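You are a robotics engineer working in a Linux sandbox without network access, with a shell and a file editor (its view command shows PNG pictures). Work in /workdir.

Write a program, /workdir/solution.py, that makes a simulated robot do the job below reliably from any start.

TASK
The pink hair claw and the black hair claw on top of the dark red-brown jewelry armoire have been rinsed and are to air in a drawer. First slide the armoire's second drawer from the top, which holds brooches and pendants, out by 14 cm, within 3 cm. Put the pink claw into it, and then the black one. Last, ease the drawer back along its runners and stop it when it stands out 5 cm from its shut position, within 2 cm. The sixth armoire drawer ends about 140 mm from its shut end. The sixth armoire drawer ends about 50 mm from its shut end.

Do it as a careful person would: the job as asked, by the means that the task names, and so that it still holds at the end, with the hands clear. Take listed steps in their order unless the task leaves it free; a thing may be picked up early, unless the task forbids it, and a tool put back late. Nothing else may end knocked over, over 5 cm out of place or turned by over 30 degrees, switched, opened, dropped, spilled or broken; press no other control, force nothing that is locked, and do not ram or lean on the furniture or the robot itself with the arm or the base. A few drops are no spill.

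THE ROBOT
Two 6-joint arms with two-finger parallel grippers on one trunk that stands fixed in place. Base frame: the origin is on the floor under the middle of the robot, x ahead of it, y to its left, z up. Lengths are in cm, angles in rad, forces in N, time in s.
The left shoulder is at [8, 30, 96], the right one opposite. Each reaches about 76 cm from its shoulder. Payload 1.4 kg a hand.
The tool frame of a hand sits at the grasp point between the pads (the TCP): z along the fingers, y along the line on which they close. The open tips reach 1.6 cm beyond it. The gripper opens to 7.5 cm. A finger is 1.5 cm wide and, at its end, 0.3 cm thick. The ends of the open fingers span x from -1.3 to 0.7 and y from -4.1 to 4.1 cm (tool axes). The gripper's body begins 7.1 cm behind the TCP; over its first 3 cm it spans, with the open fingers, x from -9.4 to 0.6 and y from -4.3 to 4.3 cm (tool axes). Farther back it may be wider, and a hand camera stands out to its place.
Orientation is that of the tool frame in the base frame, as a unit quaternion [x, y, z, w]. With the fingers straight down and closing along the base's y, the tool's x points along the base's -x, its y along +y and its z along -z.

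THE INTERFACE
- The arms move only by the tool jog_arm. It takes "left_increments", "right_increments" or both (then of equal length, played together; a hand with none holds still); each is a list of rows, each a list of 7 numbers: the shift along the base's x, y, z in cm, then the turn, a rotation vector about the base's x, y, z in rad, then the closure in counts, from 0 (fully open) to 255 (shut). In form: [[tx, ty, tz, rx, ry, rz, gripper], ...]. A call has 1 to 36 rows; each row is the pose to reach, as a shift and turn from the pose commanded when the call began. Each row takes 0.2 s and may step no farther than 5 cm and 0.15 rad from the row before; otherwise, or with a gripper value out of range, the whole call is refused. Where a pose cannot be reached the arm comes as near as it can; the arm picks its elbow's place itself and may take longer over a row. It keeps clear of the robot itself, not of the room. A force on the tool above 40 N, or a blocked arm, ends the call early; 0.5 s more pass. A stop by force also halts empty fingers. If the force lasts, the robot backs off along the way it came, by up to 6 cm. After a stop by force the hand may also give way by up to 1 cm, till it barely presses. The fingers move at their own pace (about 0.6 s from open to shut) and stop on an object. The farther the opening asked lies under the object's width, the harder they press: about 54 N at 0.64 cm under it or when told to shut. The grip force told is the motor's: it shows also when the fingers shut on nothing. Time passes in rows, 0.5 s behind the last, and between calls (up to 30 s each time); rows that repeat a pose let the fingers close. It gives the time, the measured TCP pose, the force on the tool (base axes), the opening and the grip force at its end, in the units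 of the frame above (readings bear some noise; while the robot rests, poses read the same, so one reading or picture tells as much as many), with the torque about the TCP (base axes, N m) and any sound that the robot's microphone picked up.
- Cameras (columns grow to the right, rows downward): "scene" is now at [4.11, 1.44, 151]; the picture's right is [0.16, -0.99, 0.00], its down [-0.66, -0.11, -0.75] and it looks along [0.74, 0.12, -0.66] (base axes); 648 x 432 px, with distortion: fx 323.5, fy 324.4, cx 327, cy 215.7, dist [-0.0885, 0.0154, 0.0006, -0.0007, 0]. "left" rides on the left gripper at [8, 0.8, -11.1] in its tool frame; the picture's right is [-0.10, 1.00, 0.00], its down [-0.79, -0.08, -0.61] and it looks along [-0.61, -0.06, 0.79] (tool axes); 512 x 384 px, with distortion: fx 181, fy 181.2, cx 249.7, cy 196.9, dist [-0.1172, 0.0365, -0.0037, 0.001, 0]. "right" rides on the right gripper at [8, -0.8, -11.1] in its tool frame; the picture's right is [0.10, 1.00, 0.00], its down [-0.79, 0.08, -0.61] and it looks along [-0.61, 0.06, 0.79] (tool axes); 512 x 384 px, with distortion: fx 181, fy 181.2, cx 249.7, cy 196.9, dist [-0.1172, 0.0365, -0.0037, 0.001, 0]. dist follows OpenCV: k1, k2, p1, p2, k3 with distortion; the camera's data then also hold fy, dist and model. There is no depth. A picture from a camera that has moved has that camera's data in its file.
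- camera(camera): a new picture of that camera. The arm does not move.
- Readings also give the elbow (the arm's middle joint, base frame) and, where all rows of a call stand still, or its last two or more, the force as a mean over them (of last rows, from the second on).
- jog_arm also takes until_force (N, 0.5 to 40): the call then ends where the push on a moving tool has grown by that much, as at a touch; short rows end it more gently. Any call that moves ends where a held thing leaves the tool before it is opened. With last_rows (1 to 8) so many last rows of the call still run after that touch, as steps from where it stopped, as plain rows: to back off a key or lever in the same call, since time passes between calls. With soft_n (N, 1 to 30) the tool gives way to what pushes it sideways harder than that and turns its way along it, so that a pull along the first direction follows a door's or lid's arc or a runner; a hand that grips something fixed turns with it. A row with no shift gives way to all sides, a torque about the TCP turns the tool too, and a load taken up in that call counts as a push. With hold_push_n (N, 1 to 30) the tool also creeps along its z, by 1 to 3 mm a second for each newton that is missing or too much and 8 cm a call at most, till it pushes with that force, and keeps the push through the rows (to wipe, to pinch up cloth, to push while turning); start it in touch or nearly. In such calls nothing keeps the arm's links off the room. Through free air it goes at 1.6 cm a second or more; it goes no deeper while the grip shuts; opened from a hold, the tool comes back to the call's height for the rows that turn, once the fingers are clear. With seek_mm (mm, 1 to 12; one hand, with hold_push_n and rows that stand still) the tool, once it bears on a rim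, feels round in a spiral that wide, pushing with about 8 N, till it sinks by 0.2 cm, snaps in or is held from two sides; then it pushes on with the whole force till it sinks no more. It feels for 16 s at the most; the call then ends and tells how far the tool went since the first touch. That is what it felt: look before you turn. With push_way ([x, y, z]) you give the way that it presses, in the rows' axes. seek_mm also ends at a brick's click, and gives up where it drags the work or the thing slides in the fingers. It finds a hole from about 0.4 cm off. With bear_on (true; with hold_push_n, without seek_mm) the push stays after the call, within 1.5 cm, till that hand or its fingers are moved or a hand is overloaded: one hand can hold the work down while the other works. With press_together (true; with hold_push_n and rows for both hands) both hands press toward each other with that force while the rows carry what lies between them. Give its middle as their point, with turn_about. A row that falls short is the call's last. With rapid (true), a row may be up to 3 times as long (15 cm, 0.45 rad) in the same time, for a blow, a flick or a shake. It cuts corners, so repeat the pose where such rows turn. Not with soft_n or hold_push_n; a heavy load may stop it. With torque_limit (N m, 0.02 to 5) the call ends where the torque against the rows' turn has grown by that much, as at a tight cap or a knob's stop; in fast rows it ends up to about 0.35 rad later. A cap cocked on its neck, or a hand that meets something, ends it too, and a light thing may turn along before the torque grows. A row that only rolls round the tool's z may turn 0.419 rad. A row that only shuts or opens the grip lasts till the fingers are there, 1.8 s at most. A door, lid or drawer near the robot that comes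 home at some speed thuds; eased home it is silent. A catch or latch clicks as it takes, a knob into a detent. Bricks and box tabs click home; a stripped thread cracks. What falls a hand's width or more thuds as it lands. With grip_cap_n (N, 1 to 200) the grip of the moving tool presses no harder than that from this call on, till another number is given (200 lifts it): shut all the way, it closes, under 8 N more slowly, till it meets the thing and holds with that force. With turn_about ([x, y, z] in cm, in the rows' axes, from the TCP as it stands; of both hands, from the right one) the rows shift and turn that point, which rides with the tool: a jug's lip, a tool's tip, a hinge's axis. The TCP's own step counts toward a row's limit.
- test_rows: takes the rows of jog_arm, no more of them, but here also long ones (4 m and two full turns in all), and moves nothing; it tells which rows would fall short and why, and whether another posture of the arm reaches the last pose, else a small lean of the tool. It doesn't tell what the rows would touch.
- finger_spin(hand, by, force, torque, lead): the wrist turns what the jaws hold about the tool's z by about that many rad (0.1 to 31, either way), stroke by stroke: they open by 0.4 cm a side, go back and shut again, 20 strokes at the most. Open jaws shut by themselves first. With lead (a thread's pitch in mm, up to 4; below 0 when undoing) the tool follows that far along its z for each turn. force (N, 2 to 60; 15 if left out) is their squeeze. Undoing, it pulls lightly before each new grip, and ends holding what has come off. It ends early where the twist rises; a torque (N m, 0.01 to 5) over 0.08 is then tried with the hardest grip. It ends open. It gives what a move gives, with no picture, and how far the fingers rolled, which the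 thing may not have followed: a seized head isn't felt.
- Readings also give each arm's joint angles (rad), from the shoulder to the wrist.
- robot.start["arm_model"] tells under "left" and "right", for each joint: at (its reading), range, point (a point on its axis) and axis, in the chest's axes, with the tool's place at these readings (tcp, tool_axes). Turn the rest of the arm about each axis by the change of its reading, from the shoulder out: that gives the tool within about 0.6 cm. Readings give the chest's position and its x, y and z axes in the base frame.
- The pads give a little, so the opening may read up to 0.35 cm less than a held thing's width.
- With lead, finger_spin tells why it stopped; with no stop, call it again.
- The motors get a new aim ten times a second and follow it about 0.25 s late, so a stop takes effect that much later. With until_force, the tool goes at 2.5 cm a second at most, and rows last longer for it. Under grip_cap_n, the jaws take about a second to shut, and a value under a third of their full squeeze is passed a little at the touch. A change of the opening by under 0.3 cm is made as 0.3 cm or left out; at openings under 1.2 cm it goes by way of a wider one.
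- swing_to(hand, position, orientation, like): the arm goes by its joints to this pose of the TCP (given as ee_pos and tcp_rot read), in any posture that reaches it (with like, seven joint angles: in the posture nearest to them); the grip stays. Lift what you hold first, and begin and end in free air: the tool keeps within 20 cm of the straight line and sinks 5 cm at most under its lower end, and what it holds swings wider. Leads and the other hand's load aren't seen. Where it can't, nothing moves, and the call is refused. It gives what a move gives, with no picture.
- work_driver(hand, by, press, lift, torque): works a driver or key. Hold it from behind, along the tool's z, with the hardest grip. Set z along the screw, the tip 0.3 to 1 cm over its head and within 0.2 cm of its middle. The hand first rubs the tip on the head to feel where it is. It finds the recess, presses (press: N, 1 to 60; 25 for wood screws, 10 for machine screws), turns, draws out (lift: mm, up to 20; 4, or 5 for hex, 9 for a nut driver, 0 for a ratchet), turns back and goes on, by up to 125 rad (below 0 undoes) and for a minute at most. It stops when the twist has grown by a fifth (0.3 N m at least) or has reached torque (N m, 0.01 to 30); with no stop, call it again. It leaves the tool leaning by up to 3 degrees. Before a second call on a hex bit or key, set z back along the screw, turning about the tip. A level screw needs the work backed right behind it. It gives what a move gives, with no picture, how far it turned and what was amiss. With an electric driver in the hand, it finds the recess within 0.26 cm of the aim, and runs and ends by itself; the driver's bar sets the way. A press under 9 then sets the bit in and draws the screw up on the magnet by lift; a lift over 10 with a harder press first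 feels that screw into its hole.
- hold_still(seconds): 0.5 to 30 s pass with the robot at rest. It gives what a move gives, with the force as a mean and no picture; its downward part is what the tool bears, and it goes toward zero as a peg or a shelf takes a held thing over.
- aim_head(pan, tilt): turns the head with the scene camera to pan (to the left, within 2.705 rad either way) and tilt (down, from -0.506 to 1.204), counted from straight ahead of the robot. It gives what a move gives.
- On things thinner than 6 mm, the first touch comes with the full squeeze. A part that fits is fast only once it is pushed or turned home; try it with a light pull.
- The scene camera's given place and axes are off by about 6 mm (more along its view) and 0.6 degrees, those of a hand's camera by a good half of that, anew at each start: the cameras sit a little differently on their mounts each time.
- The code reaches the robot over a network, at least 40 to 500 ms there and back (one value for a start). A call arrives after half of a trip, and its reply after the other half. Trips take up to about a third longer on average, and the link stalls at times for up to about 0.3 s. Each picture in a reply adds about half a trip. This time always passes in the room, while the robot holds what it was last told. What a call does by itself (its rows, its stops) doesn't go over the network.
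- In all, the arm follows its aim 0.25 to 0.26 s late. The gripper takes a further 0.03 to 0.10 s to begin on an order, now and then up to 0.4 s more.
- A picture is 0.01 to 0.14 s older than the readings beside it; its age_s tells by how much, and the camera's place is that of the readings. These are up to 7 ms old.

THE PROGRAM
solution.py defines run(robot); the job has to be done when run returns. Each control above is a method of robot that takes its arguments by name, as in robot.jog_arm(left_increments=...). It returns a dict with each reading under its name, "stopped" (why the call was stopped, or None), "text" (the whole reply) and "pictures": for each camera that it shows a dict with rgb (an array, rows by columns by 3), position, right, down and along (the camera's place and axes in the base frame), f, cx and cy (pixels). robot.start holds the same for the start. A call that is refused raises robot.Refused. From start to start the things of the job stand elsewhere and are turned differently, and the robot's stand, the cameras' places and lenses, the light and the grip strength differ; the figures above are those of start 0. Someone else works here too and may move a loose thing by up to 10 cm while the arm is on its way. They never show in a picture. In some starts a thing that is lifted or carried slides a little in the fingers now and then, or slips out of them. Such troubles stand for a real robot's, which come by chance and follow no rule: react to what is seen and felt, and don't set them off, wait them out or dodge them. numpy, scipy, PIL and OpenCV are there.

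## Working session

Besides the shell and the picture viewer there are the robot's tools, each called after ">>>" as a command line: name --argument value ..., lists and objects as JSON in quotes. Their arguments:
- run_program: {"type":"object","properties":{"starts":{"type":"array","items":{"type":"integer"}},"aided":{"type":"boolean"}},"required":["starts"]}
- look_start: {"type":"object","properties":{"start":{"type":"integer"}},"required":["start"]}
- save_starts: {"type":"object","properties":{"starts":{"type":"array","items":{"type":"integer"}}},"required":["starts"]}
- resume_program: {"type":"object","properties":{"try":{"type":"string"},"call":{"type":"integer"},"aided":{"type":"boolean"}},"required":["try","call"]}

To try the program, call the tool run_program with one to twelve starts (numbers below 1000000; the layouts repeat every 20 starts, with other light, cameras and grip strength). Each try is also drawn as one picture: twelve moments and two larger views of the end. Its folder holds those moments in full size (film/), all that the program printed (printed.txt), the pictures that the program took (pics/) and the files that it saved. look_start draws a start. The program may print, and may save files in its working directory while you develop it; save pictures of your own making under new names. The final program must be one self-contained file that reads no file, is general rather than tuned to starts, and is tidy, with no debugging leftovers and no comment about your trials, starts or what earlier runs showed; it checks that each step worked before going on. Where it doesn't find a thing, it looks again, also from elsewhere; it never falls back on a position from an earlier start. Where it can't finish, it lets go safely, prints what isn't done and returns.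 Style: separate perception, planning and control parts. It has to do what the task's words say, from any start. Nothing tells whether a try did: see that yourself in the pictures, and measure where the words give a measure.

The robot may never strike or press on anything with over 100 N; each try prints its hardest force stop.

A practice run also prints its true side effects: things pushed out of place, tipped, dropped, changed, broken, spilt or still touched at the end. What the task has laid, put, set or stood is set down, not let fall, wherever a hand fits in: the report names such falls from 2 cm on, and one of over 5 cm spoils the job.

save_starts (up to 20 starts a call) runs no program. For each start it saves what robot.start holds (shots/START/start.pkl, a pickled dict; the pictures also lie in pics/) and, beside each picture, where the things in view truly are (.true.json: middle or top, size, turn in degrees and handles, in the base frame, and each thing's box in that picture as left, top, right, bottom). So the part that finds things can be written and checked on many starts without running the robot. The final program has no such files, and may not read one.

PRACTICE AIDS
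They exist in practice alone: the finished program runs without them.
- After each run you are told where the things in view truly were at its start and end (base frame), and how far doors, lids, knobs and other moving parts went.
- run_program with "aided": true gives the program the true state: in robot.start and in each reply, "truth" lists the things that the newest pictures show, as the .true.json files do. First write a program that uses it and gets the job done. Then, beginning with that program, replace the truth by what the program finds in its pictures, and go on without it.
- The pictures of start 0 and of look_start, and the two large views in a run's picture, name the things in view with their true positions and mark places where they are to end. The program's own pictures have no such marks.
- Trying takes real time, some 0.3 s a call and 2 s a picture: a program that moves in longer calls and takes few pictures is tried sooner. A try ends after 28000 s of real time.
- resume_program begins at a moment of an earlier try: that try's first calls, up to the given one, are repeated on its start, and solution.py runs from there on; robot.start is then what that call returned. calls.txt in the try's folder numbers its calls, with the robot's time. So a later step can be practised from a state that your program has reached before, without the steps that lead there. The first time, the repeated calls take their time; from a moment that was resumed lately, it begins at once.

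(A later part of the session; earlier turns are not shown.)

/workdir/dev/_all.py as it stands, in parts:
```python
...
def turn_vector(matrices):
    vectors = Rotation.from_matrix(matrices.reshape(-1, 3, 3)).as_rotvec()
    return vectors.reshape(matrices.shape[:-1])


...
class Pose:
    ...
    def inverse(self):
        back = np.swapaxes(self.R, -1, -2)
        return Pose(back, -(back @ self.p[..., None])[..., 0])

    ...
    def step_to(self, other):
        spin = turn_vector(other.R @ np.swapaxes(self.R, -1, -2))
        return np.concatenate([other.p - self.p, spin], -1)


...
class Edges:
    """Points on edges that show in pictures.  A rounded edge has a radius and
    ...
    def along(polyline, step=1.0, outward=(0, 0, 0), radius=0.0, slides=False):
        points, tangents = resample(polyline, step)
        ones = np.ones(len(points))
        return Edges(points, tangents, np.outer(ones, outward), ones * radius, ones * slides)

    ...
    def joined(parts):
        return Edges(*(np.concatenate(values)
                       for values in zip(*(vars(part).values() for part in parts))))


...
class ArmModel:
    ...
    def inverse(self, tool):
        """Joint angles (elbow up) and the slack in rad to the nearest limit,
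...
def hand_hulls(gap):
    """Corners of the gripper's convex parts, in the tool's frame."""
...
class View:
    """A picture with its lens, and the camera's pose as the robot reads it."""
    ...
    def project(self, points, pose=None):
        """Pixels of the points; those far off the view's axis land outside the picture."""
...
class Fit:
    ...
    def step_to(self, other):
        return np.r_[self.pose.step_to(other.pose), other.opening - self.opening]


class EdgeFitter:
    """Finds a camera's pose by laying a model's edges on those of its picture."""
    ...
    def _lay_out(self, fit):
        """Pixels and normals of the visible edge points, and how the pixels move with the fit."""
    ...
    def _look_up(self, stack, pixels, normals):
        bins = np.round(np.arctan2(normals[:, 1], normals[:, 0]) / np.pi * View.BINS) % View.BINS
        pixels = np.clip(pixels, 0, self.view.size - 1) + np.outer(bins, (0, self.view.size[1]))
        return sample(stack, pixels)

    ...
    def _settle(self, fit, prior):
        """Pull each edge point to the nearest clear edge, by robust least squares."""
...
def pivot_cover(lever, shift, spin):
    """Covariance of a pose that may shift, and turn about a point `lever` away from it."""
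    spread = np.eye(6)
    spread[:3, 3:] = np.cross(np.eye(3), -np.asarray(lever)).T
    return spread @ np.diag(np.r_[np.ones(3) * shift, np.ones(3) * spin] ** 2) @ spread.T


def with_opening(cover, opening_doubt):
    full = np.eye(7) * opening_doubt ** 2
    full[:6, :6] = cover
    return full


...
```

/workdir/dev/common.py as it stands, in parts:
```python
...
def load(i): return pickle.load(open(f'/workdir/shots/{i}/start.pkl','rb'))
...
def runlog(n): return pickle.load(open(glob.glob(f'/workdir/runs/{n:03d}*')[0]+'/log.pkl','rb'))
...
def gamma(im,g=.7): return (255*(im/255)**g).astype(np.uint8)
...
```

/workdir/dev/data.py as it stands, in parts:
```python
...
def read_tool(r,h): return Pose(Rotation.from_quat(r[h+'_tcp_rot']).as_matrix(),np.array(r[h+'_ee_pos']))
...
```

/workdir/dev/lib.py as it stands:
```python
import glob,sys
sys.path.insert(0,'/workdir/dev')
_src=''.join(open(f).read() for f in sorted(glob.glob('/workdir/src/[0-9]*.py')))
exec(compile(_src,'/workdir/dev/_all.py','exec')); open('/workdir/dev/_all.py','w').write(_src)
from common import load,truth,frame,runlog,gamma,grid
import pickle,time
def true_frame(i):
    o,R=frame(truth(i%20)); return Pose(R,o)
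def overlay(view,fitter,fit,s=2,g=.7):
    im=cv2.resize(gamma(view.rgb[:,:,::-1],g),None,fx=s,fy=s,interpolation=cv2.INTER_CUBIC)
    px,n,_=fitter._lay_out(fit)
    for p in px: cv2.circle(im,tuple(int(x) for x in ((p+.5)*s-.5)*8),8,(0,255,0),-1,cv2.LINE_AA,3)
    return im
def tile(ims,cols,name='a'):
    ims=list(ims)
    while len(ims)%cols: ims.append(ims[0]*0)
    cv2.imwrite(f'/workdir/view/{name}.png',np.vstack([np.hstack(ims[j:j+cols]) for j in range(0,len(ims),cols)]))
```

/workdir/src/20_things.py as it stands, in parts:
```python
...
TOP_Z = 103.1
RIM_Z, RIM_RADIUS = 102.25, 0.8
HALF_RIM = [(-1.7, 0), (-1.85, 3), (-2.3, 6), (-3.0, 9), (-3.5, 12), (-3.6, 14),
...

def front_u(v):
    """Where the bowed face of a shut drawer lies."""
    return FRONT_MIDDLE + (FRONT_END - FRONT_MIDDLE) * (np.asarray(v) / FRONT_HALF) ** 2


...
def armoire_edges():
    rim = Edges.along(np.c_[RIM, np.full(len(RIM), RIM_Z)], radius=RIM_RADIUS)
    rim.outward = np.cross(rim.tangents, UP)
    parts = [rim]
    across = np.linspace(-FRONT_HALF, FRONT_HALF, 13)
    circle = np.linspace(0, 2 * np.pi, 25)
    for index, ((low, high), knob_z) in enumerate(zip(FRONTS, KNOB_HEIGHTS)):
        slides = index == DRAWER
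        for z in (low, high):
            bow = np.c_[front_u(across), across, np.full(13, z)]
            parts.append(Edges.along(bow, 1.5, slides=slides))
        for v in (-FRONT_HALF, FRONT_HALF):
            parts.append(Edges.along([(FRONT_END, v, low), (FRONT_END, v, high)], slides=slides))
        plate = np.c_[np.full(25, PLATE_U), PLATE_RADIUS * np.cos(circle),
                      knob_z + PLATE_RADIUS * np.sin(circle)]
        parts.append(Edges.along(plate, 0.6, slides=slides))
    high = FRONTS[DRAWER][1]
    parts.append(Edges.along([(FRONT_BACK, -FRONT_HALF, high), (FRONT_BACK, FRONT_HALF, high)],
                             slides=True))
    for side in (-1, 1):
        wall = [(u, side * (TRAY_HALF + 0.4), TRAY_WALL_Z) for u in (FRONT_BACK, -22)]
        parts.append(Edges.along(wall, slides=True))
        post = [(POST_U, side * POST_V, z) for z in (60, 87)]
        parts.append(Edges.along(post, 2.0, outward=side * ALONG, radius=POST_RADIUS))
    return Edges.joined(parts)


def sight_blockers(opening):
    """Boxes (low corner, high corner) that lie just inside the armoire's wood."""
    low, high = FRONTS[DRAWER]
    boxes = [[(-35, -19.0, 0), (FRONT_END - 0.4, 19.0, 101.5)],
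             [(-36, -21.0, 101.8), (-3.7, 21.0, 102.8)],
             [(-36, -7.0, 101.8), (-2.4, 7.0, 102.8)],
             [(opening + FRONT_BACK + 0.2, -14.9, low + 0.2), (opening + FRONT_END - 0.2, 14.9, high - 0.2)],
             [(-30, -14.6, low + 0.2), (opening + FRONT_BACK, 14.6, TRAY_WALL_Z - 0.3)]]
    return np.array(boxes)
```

View /workdir/view/a.png

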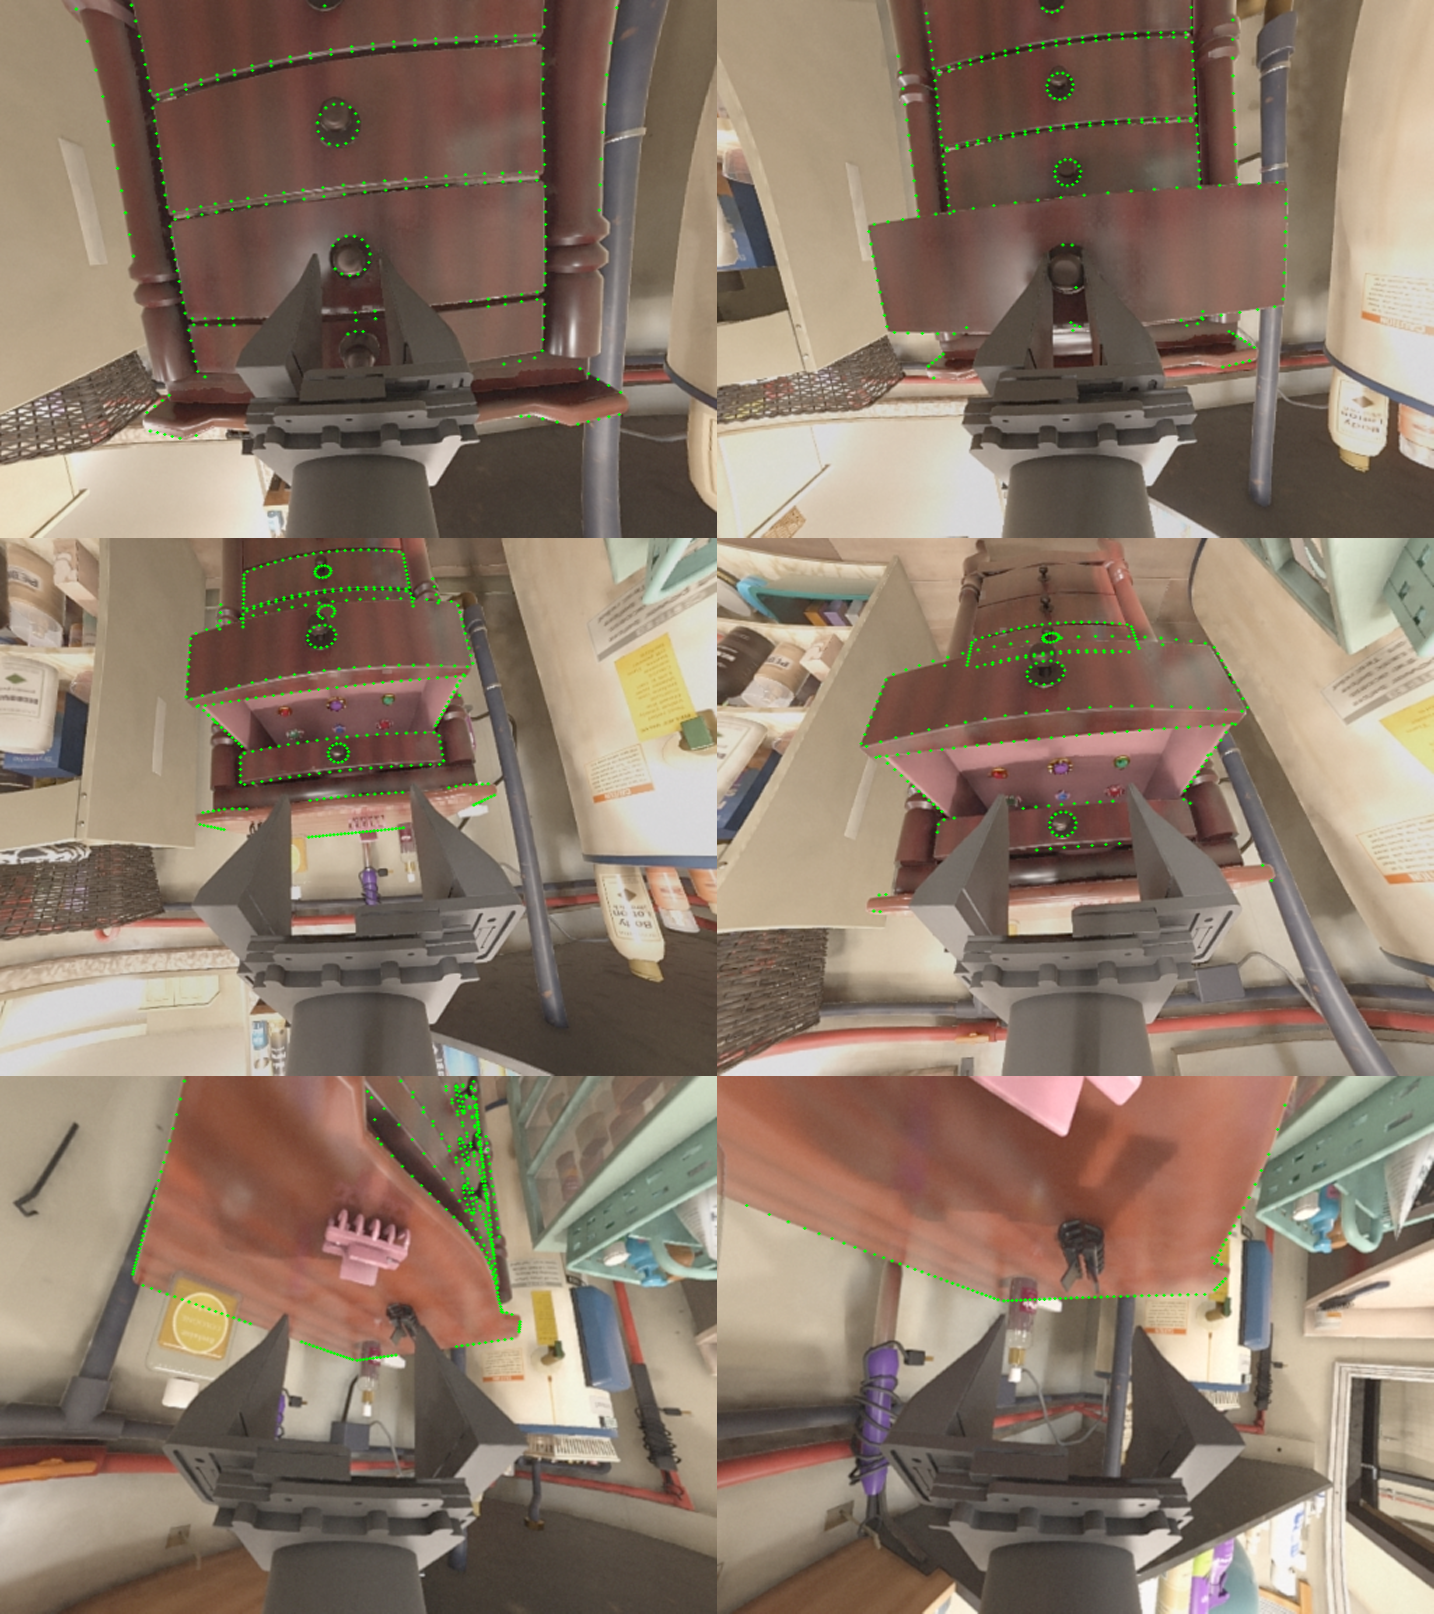

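```bash
cd /workdir/src; python3 - <<'E'
import re
s=open('20_things.py').read()
a=s.index('RIM_Z, RIM_RADIUS'); b=s.index('def front_u')
s=s[:a]+'''RIM_Z, RIM_RADIUS = 102.3, 0.82
HALF_RIM = [(-1.88, 0), (-2.1, 3), (-2.5, 6), (-3.0, 9), (-3.4, 12), (-3.6, 14),
            (-2.07, 16.8), (-3.1, 21.65), (-36.8, 21.65), (-36.8, 0)]
RIM = np.array(HALF_RIM + [(u, -v) for u, v in HALF_RIM[-2::-1]])
FRONT_HALF, FRONT_MIDDLE, FRONT_END, FRONT_BACK = 15.3, -2.05, -3.46, -4.75
FRONTS = [(92.65, 97.7), (83.4, 92.05), (73.65, 82.8), (64.5, 73.3), (54.95, 64.0)]
KNOB_HEIGHTS = [95.0, 87.8, 78.5, 68.9, 59.5]
DRAWER = 1
PLATE_U, PLATE_RADIUS = -2.0, 1.46
KNOB_U, KNOB_WIDTH = -0.7, 2.0
TRAY_Z, TRAY_HALF, TRAY_WALL_Z, TRAY_BACK = 84.1, 14.5, 91.5, -32.7
POST_U, POST_V, POST_RADIUS = -5.2, 18.15, 2.25


'''+s[b:]
s=s.replace("(TRAY_HALF + 0.4), TRAY_WALL_Z","(TRAY_HALF + 0.5), TRAY_WALL_Z")
s=s.replace('''             [(-30, -14.6, low''','''             [(opening + FRONT_BACK + 0.2, -8.0, low + 0.2), (opening + FRONT_MIDDLE - 0.6, 8.0, high - 0.2)],
             [(-30, -14.6, low''')
open('20_things.py','w').write(s)
E
cd ../dev; cat > v6.py <<'E'
from data import *
ims=[]
for h in ('left','right'):
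    A=[];M=[]
    for i in range(20):
        s=load(i); v=View(s['pictures'][h]); A.append(v.light); m=read_tool(s,h).inverse()@v.read_pose; M.append(np.r_[m.p,np.degrees(turn_vector(m.R)),v.focal,v.centre,v.lens[:2]])
    print(h,np.mean(M,0).round(2),np.std(M,0).round(2))
s=load(0); v=View(s['pictures']['right']); m=read_tool(s,'right').inverse()@v.read_pose
im=cv2.resize(gamma(v.rgb[155:345,105:385,::-1],.6),None,fx=4,fy=4,interpolation=cv2.INTER_CUBIC); ims.append(im)
p=[r['pictures']['right'] for t,r in runlog(6) if 'right' in r.get('pictures',{})][2]; v=View(p); s=load(13); m=read_tool(s,'right').inverse()@View(s['pictures']['right']).read_pose
im=cv2.resize(gamma(v.rgb[155:345,105:385,::-1],.6),None,fx=4,fy=4,interpolation=cv2.INTER_CUBIC)
for c in hand_hulls(7.5):
    cv2.polylines(im,[cv2.convexHull(((v.project(c,m)-[105,155]+.5)*4).astype(np.int32))],True,(0,255,0))
ims.append(im)
tile(ims,1)
E
python3 v6.py
```

```text
left [ 8.040e+00  7.900e-01 -1.111e+01 -2.842e+01 -3.141e+01  9.178e+01
  1.810e+02  1.812e+02  2.497e+02  1.969e+02 -1.200e-01  4.000e-02] [0.07 0.07 0.02 0.09 0.08 0.06 0.   0.   0.   0.   0.   0.  ]
right [ 8.040e+00 -7.900e-01 -1.110e+01 -3.054e+01 -2.771e+01  8.112e+01
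  1.810e+02  1.812e+02  2.497e+02  1.969e+02 -1.200e-01  4.000e-02] [0.05 0.04 0.02 0.08 0.07 0.07 0.   0.   0.   0.   0.   0.  ]
```

View /workdir/view/a.png

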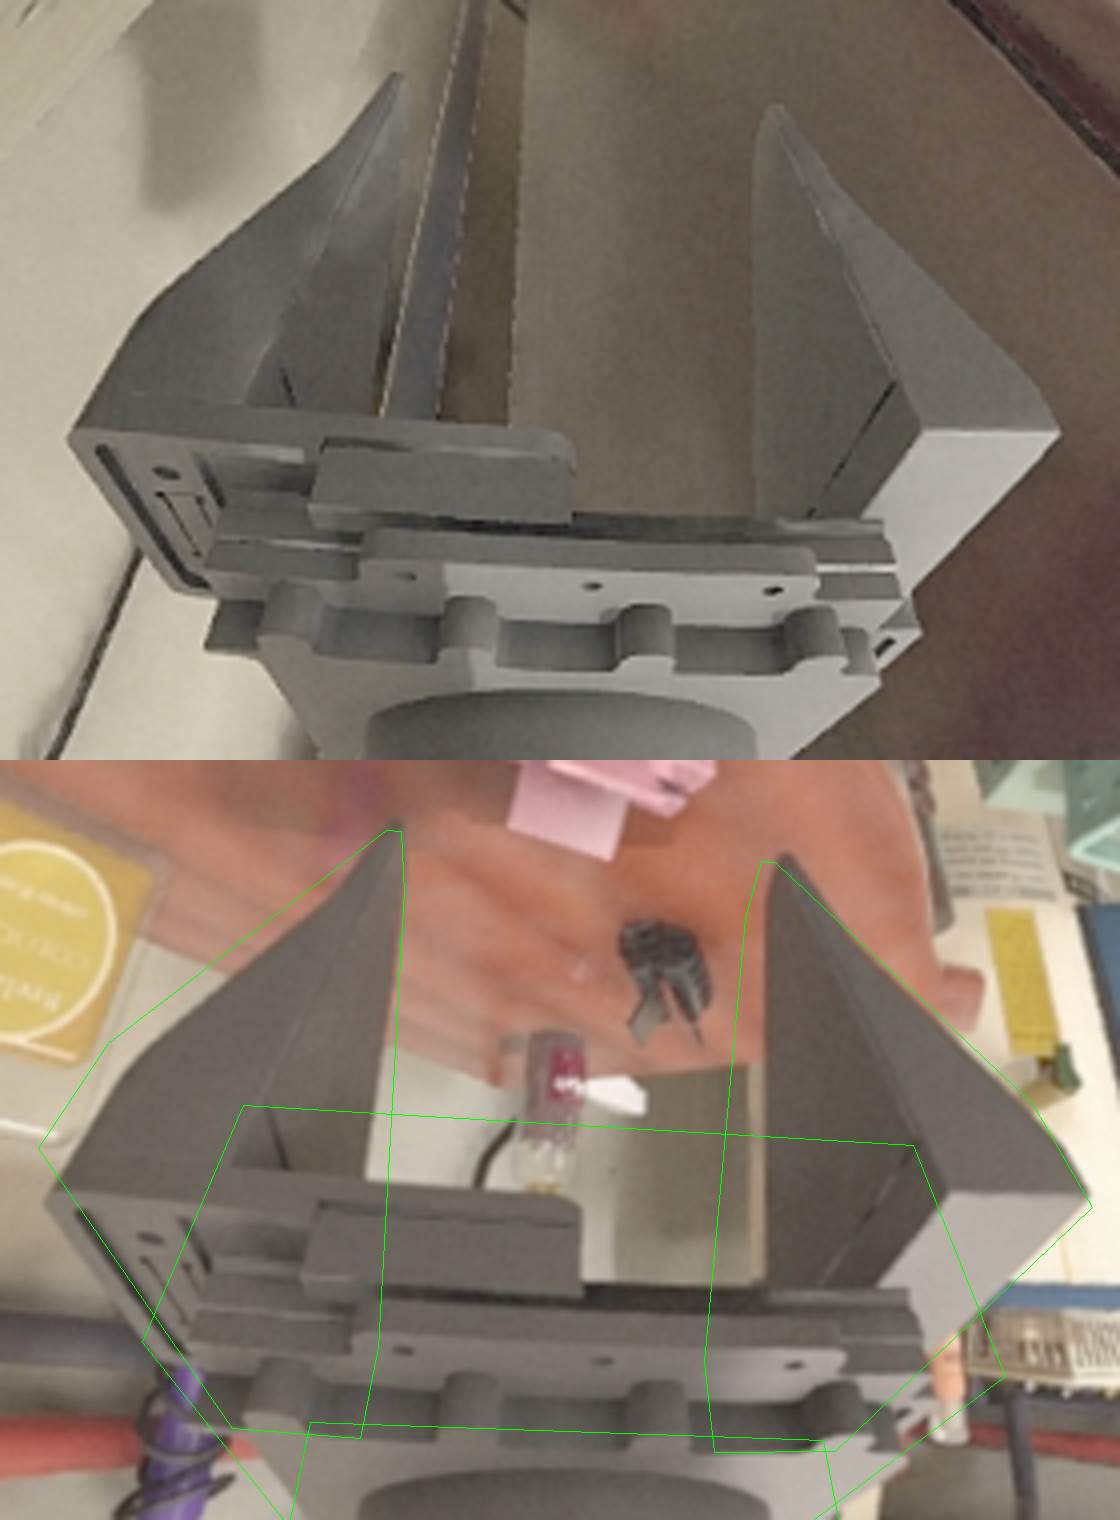

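```bash
cd /workdir/dev; cat > ba2.py <<'E'
from data import *
# finger polylines (x, y, z) for the +y finger, mirrored; then asymmetric parts
x0=np.array([(0.3,4.0,1.7),(0.4,4.65,-1.0),(0.5,6.2,-4.2),(0.55,6.3,-5.7),(-4.0,6.3,-5.7),
 (-1.2,3.75,1.6),(-3,3.75,-.5),(-5,3.75,-2.4),(-6.5,3.75,-3.4),
 (0.55,-3.0,-5.7),(0.55,-.3,-5.7),(0.55,.5,-6.7),(0.55,2.5,-6.7),(0.55,4.2,-5.7),(0.55,6.0,-5.7)],float)
sig=np.ones_like(x0)*.4; sig[:,0]=.05; sig[5:9,1]=.03; sig[5:9,2]=.5;sig[9:,1]=.01
def edges(x):
    x=x.reshape(-1,3); P=[]
    for s in(1,-1):
        P+=[Edges.along(x[:5]*[1,s,1],.5),Edges.along(x[5:9]*[1,s,1],.7)]
    return Edges.joined(P+[Edges.along(x[k:k+2],.3) for k in(9,11,13)])
items=[]
for i in range(20):
    s=load(i)
    for h in SIDES:
        v=View(s['pictures'][h]); m=read_tool(s,h).inverse()@v.read_pose
        items.append(dict(v=v,prior=Fit(m,0.,with_opening(pivot_cover([0,0,0],.22,np.radians(.25)),.01))))
x=x0.ravel().copy(); sg=sig.ravel()
for rnd in range(12):
    E=edges(x); Es=[edges(x+1e-6*e) for e in np.eye(len(x))]; A=np.diag(1/sg**2); b=(x0.ravel()-x)/sg**2
    for it in items:
        v=it['v']; ft=EdgeFitter(v,E)
        fit=it['fit']=ft.fit(it['prior']) if rnd in(0,4,8) else ft._settle(it['fit'],it['prior'])
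        px,nr,mo=ft._lay_out(fit); al=v.project(E.points,fit.pose); idx=np.abs(px[:,None]-al[None]).sum(-1).argmin(1)
        Jm=np.array([dot((v.project(e.points,fit.pose)[idx]-px)/1e-6,nr) for e in Es]).T; Jp=dot(mo,nr).T
        off=np.arange(-6,6.01,.25); pr=ft._look_up(ft.stack,px+off[:,None,None]*nr,nr)
        pk=(pr>=np.roll(pr,1,0))&(pr>=np.roll(pr,-1,0)); pk[[0,-1]]=False
        pull=pk*pr**2*np.exp(-.5*(off[:,None]/(4 if rnd<5 else 1.5))**2); m,w=off[pull.argmax(0)],pull.max(0)
        tr=np.linalg.inv(it['prior'].cover); Hpp=Jp.T@(Jp*w[:,None])+tr; Hpm=Jp.T@(Jm*w[:,None]); bp=Jp.T@(w*m)+tr@fit.step_to(it['prior'])
        A+=Jm.T@(Jm*w[:,None])-Hpm.T@np.linalg.solve(Hpp,Hpm); b+=Jm.T@(w*m)-Hpm.T@np.linalg.solve(Hpp,bp)
    x=x+np.linalg.solve(A,b)
print(x.reshape(-1,3).round(2).tolist())
e=np.array([it['prior'].step_to(it['fit']) for it in items]); e[:,3:]*=57.3; print(e.mean(0).round(2),e.std(0).round(2)); print([round(it['fit'].support,2) for it in items])
tile([overlay(it['v'],EdgeFitter(it['v'],E),it['fit'],2.2)[350:700,240:860] for it in items[:40:7]],2)
E
time python3 ba2.py
```

```text
[[0.36, 4.14, 1.86], [0.45, 4.58, -1.02], [0.52, 6.11, -4.87], [0.58, 6.23, -6.25], [-3.99, 7.9, -5.13], [-1.19, 3.75, 0.97], [-2.99, 3.83, -1.29], [-4.98, 3.82, -4.19], [-6.48, 3.8, -5.79], [0.54, -3.0, -6.38], [0.54, -0.3, -6.39], [0.56, 0.5, -7.48], [0.55, 2.5, -7.48], [0.55, 4.2, -6.22], [0.56, 6.0, -6.23]]
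[-0.11  0.02  0.06  0.06 -0.   -0.05  0.  ] [0.37 0.21 0.29 0.19 0.13 0.12 0.  ]
[0.75, 0.89, 0.73, 0.78, 0.75, 0.82, 0.68, 0.79, 0.69, 0.78, 0.74, 0.8, 0.79, 0.77, 0.64, 0.89, 0.75, 0.78, 0.72, 0.79, 0.58, 0.87, 0.66, 0.7, 0.73, 0.81, 0.73, 0.81, 0.75, 0.8, 0.77, 0.86, 0.61, 0.85, 0.76, 0.86, 0.62, 0.8, 0.75, 0.83]
real	0m40.458s
user	0m47.679s
sys	0m5.687s
```

View /workdir/view/a.png

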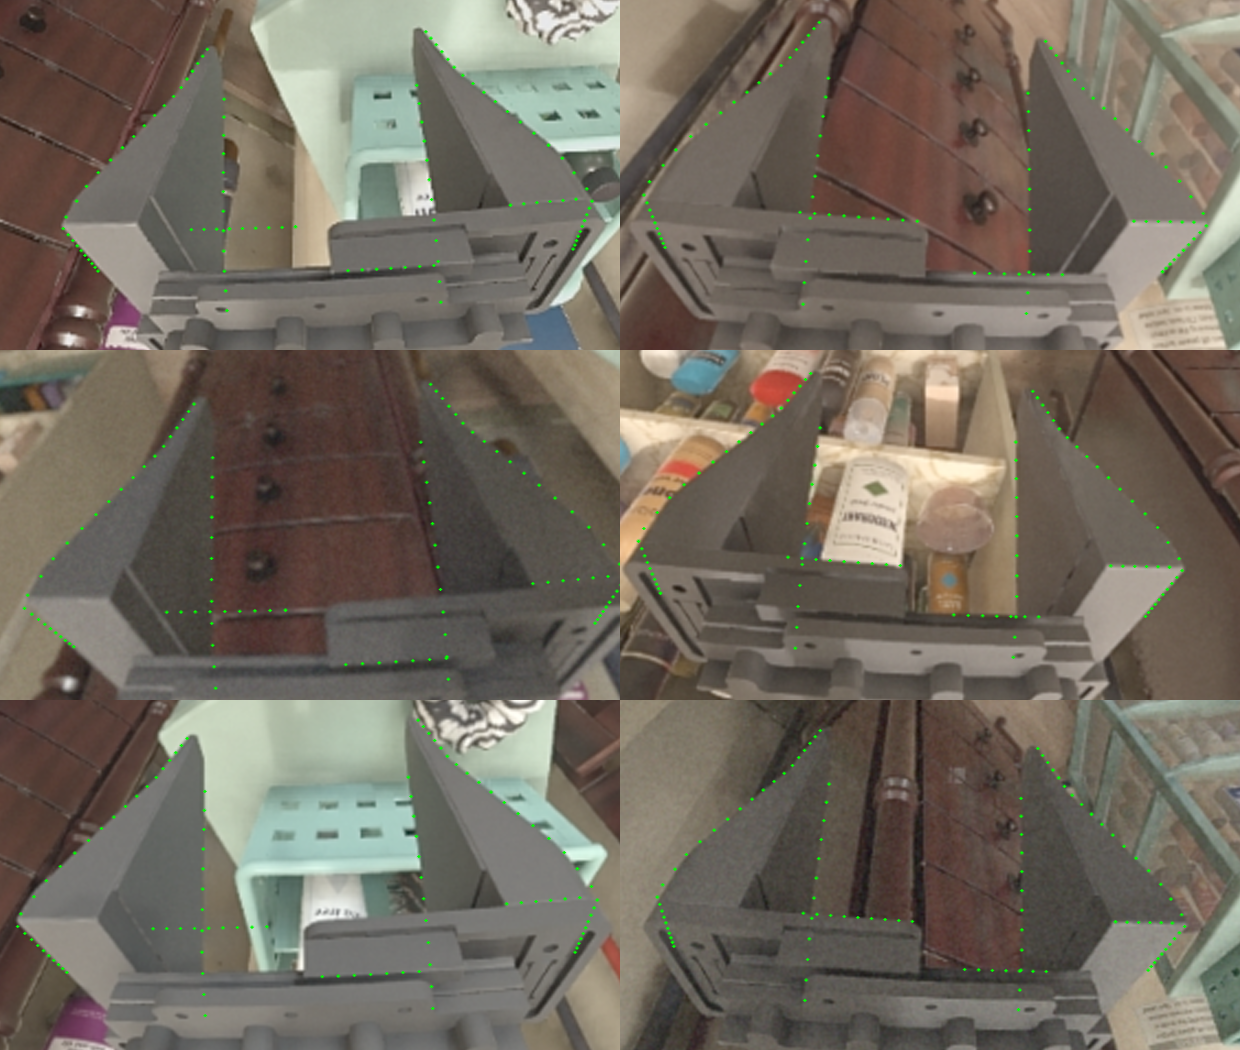

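```bash
cd /workdir/dev; python3 - <<'E'
s=open('ba2.py').read()
a=s.index('x0=np.array'); b=s.index('items=[]')
s=s[:a]+'''x0=np.array([(0.35,4.0,1.7),(0.45,4.58,-1.0),(0.52,6.1,-4.8),(0.58,6.23,-6.2),
 (0.3,3.75,1.7),(-1.2,3.75,1.5),(-3,3.8,-1.0),(-5,3.8,-3.2),
 (0.55,-3.0,-6.3),(0.55,-.3,-6.3),(0.55,.5,-7.4),(0.55,2.5,-7.4),(0.55,4.2,-6.2),(0.55,6.0,-6.2),(0.55,6.2,-6.2),(-3,6.2,-6.2),(0.55,-6.2,-6.6),(-3,-6.2,-6.6),(0.55,0.1,-6.5),(0.55,0.1,-7.2)],float)
sig=np.ones_like(x0)*.3; sig[:,0]=.03; sig[4:8,1]=.03; sig[8:14,1]=.01; sig[[0,4],2]=.05; sig[14:,2]=.1
def edges(x,side):
    x=x.reshape(-1,3)*[1,-side,1]; P=[]
    for s in(1,-1):
        P+=[Edges.along(x[:4]*[1,s,1],.5),Edges.along(x[4:8]*[1,s,1],.5)]
    return Edges.joined(P+[Edges.along(x[k:k+2],st) for k,st in((8,.3),(10,.3),(12,.3),(14,.5),(16,.5),(18,.15))])
'''+s[b:]
s=s.replace("items.append(dict(v=v,","items.append(dict(side=SIDES[h],v=v,").replace(".22,np.radians(.25)",".3,np.radians(.3)")
s=s.replace("E=edges(x); Es=[edges(x+1e-6*e) for e in np.eye(len(x))];","EE={s:(edges(x,s),[edges(x+1e-6*e,s) for e in np.eye(len(x))]) for s in(1,-1)};")
s=s.replace("v=it['v']; ft=","E,Es=EE[it['side']]; v=it['v']; ft=").replace("EdgeFitter(it['v'],E),","EdgeFitter(it['v'],EE[it['side']][0]),").replace("items[:40:7]","items[:40:13]")
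open('ba2.py','w').write(s)
E
python3 ba2.py
```

```text
[[0.36, 4.12, 1.7], [0.45, 4.55, -1.08], [0.54, 6.08, -5.01], [0.61, 6.11, -5.97], [0.3, 3.75, 1.7], [-1.18, 3.79, 1.3], [-3.0, 3.85, -0.99], [-4.99, 3.88, -3.77], [0.55, -3.0, -6.35], [0.55, -0.3, -6.38], [0.54, 0.5, -7.39], [0.54, 2.5, -7.4], [0.55, 4.2, -6.17], [0.55, 6.0, -6.17], [0.55, 6.23, -6.21], [-3.0, 6.21, -6.23], [0.55, -6.19, -6.7], [-3.0, -6.16, -6.73], [0.55, 0.08, -6.5], [0.55, 0.12, -7.2]]
[-0.18  0.03  0.08 -0.   -0.01 -0.03  0.  ] [0.36 0.21 0.27 0.16 0.13 0.11 0.  ]
[0.92, 0.88, 0.9, 0.85, 0.94, 0.88, 0.92, 0.85, 0.9, 0.86, 0.93, 0.88, 0.94, 0.82, 0.87, 0.9, 0.91, 0.85, 0.92, 0.88, 0.84, 0.95, 0.88, 0.84, 0.9, 0.88, 0.95, 0.87, 0.9, 0.81, 0.93, 0.9, 0.85, 0.91, 0.91, 0.89, 0.89, 0.93, 0.91, 0.94]
```

View /workdir/view/a.png

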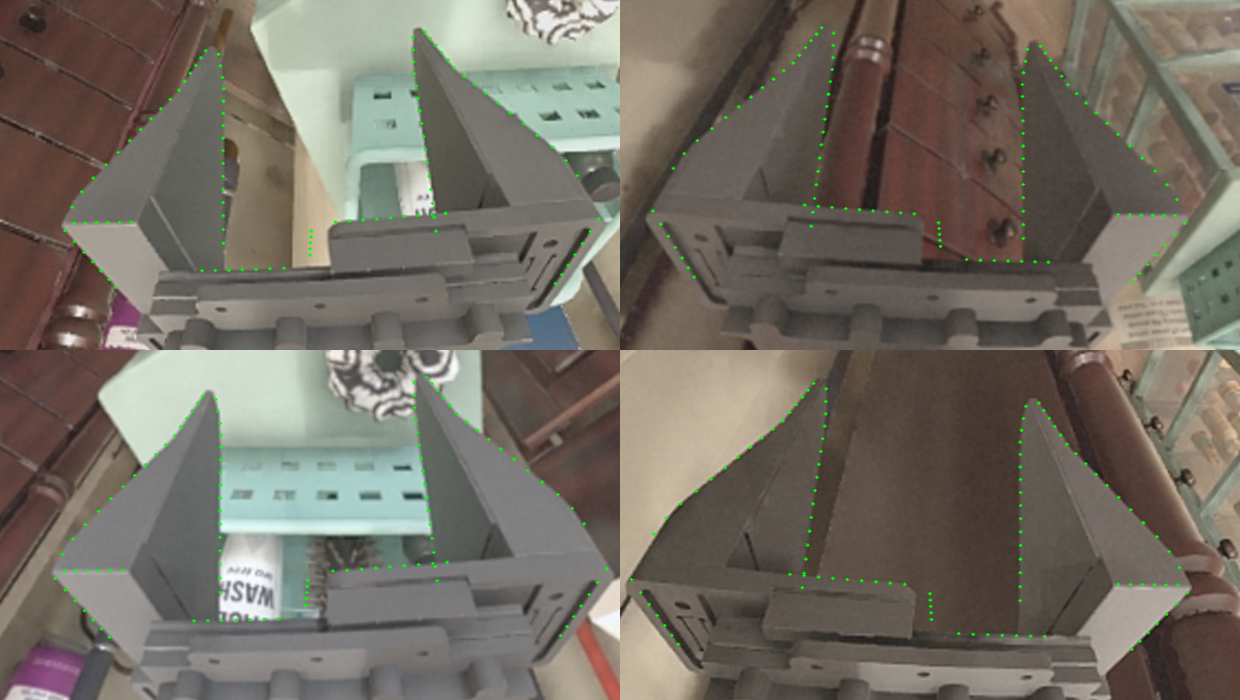

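```bash
cd /workdir && ls . src dev runs && wc -l src/*.py && cat src/00_head.py src/10_geometry.py src/20_things.py
```

```text
.:
dev
pics
runs
shots
solution.py
src
start0
view

dev:
_all.py
ba.py
ba0.py
ba2.py
common.py
data.py
gt.py
head.py
kin.py
lib.py
mont.py
mont2.py
pics.py
r1.py
reach.py
t1.py
tab.py
v1.py
v2.py
v3.py
v4.py
v5.py
v6.py

runs:
002_start1
003_start1
004_start1
005_start1
006_start13

src:
00_head.py
10_geometry.py
20_things.py
30_robot.py
40_vision.py
   15 src/00_head.py
   77 src/10_geometry.py
   91 src/20_things.py
   78 src/30_robot.py
  228 src/40_vision.py
  489 total
"""Air two hair claws in the second drawer of a jewelry armoire.

Lengths are in cm, angles in rad.  All planning is done in the armoire's frame:
the origin is on the floor under the tip of the shut drawers' knobs, u (first
axis) points out of the front, v runs along the front and z is up.

Parts: geometry, models of the things and of the robot, perception, planning,
control, and the job itself.
"""
from dataclasses import dataclass, field, replace

import cv2
import numpy as np
from scipy.spatial.transform import Rotation


# ------------------------------------------------------------------ geometry

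OUT, ALONG, UP = np.eye(3)


def unit(vectors):
    return vectors / np.maximum(np.linalg.norm(vectors, axis=-1, keepdims=True), 1e-9)


def dot(a, b):
    return np.sum(a * b, axis=-1)


def turn(rotation_vectors):
    vectors = np.asarray(rotation_vectors, float)
    matrices = Rotation.from_rotvec(vectors.reshape(-1, 3)).as_matrix()
    return matrices.reshape(vectors.shape + (3,))


def turn_vector(matrices):
    vectors = Rotation.from_matrix(matrices.reshape(-1, 3, 3)).as_rotvec()
    return vectors.reshape(matrices.shape[:-1])


def lattice(*axes):
    """All combinations of the given values, one per row."""
    return np.stack(np.meshgrid(*axes, indexing="ij"), -1).reshape(-1, len(axes))


def resample(polyline, step):
    """Evenly spaced points on a polyline, with the unit tangents there."""
    polyline = np.asarray(polyline, float)
    legs = np.diff(polyline, axis=0)
    ends = np.r_[0, np.cumsum(np.linalg.norm(legs, axis=1))]
    count = max(1, round(ends[-1] / step))
    at = (np.arange(count) + 0.5) * ends[-1] / count
    leg = np.searchsorted(ends, at) - 1
    tangents = unit(legs[leg])
    return polyline[leg] + tangents * (at - ends[leg])[:, None], tangents


@dataclass
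class Pose:
    """A rigid pose, or an array of them; the columns of R are its axes."""
    R: np.ndarray
    p: np.ndarray

    def __matmul__(self, other):
        return Pose(self.R @ other.R, self.p + (self.R @ other.p[..., None])[..., 0])

    def __getitem__(self, index):
        return Pose(self.R[index], self.p[index])

    def inverse(self):
        back = np.swapaxes(self.R, -1, -2)
        return Pose(back, -(back @ self.p[..., None])[..., 0])

    def carry(self, points):
        return np.asarray(points) @ np.swapaxes(self.R, -1, -2) + self.p[..., None, :]

    def shifted(self, shift):
        p = self.p + shift
        return Pose(np.broadcast_to(self.R, p.shape + (3,)), p)

    def nudged(self, step):
        """Moved by step = (shift, turn about its own origin), in the outer axes."""
        return Pose(turn(step[..., 3:6]) @ self.R, self.p + step[..., :3])

    def step_to(self, other):
        spin = turn_vector(other.R @ np.swapaxes(self.R, -1, -2))
        return np.concatenate([other.p - self.p, spin], -1)


def level_pose(place, yaw):
    return Pose(turn(np.multiply.outer(yaw, UP)), np.asarray(place, float))


# ------------------------------------------------------ models of the things

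TOP_Z = 103.1
RIM_Z, RIM_RADIUS = 102.3, 0.82
HALF_RIM = [(-1.88, 0), (-2.1, 3), (-2.5, 6), (-3.0, 9), (-3.4, 12), (-3.6, 14),
            (-2.07, 16.8), (-3.1, 21.65), (-36.8, 21.65), (-36.8, 0)]
RIM = np.array(HALF_RIM + [(u, -v) for u, v in HALF_RIM[-2::-1]])
FRONT_HALF, FRONT_MIDDLE, FRONT_END, FRONT_BACK = 15.3, -2.05, -3.46, -4.75
FRONTS = [(92.65, 97.7), (83.4, 92.05), (73.65, 82.8), (64.5, 73.3), (54.95, 64.0)]
KNOB_HEIGHTS = [95.0, 87.8, 78.5, 68.9, 59.5]
DRAWER = 1
PLATE_U, PLATE_RADIUS = -2.0, 1.46
KNOB_U, KNOB_WIDTH = -0.7, 2.0
TRAY_Z, TRAY_HALF, TRAY_WALL_Z, TRAY_BACK = 84.1, 14.5, 91.5, -32.7
POST_U, POST_V, POST_RADIUS = -5.2, 18.15, 2.25


def front_u(v):
    """Where the bowed face of a shut drawer lies."""
    return FRONT_MIDDLE + (FRONT_END - FRONT_MIDDLE) * (np.asarray(v) / FRONT_HALF) ** 2


def lid_outline():
    """The outer edge of the armoire's top, seen from above."""
    return RIM + RIM_RADIUS * np.sign(RIM - RIM.mean(0))


@dataclass
class Edges:
    """Points on edges that show in pictures.  A rounded edge has a radius and
    shows where the line of sight grazes it, on the side that `outward` names."""
    points: np.ndarray
    tangents: np.ndarray
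    outward: np.ndarray
    radius: np.ndarray
    slides: np.ndarray

    def __getitem__(self, index):
        return Edges(*(values[index] for values in vars(self).values()))

    @staticmethod
    def along(polyline, step=1.0, outward=(0, 0, 0), radius=0.0, slides=False):
        points, tangents = resample(polyline, step)
        ones = np.ones(len(points))
        return Edges(points, tangents, np.outer(ones, outward), ones * radius, ones * slides)

    @staticmethod
    def joined(parts):
        return Edges(*(np.concatenate(values)
                       for values in zip(*(vars(part).values() for part in parts))))


def armoire_edges():
    rim = Edges.along(np.c_[RIM, np.full(len(RIM), RIM_Z)], radius=RIM_RADIUS)
    rim.outward = np.cross(rim.tangents, UP)
    parts = [rim]
    across = np.linspace(-FRONT_HALF, FRONT_HALF, 13)
    circle = np.linspace(0, 2 * np.pi, 25)
    for index, ((low, high), knob_z) in enumerate(zip(FRONTS, KNOB_HEIGHTS)):
        slides = index == DRAWER
        for z in (low, high):
            bow = np.c_[front_u(across), across, np.full(13, z)]
            parts.append(Edges.along(bow, 1.5, slides=slides))
        for v in (-FRONT_HALF, FRONT_HALF):
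            parts.append(Edges.along([(FRONT_END, v, low), (FRONT_END, v, high)], slides=slides))
        plate = np.c_[np.full(25, PLATE_U), PLATE_RADIUS * np.cos(circle),
                      knob_z + PLATE_RADIUS * np.sin(circle)]
        parts.append(Edges.along(plate, 0.6, slides=slides))
    high = FRONTS[DRAWER][1]
    parts.append(Edges.along([(FRONT_BACK, -FRONT_HALF, high), (FRONT_BACK, FRONT_HALF, high)],
                             slides=True))
    for side in (-1, 1):
        wall = [(u, side * (TRAY_HALF + 0.5), TRAY_WALL_Z) for u in (FRONT_BACK, -22)]
        parts.append(Edges.along(wall, slides=True))
        post = [(POST_U, side * POST_V, z) for z in (60, 87)]
        parts.append(Edges.along(post, 2.0, outward=side * ALONG, radius=POST_RADIUS))
    return Edges.joined(parts)


def sight_blockers(opening):
    """Boxes (low corner, high corner) that lie just inside the armoire's wood."""
    low, high = FRONTS[DRAWER]
    boxes = [[(-35, -19.0, 0), (FRONT_END - 0.4, 19.0, 101.5)],
             [(-36, -21.0, 101.8), (-3.7, 21.0, 102.8)],
             [(-36, -7.0, 101.8), (-2.4, 7.0, 102.8)],
             [(opening + FRONT_BACK + 0.2, -14.9, low + 0.2), (opening + FRONT_END - 0.2, 14.9, high - 0.2)],
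             [(opening + FRONT_BACK + 0.2, -8.0, low + 0.2), (opening + FRONT_MIDDLE - 0.6, 8.0, high - 0.2)],
             [(-30, -14.6, low + 0.2), (opening + FRONT_BACK, 14.6, TRAY_WALL_Z - 0.3)]]
    return np.array(boxes)
```

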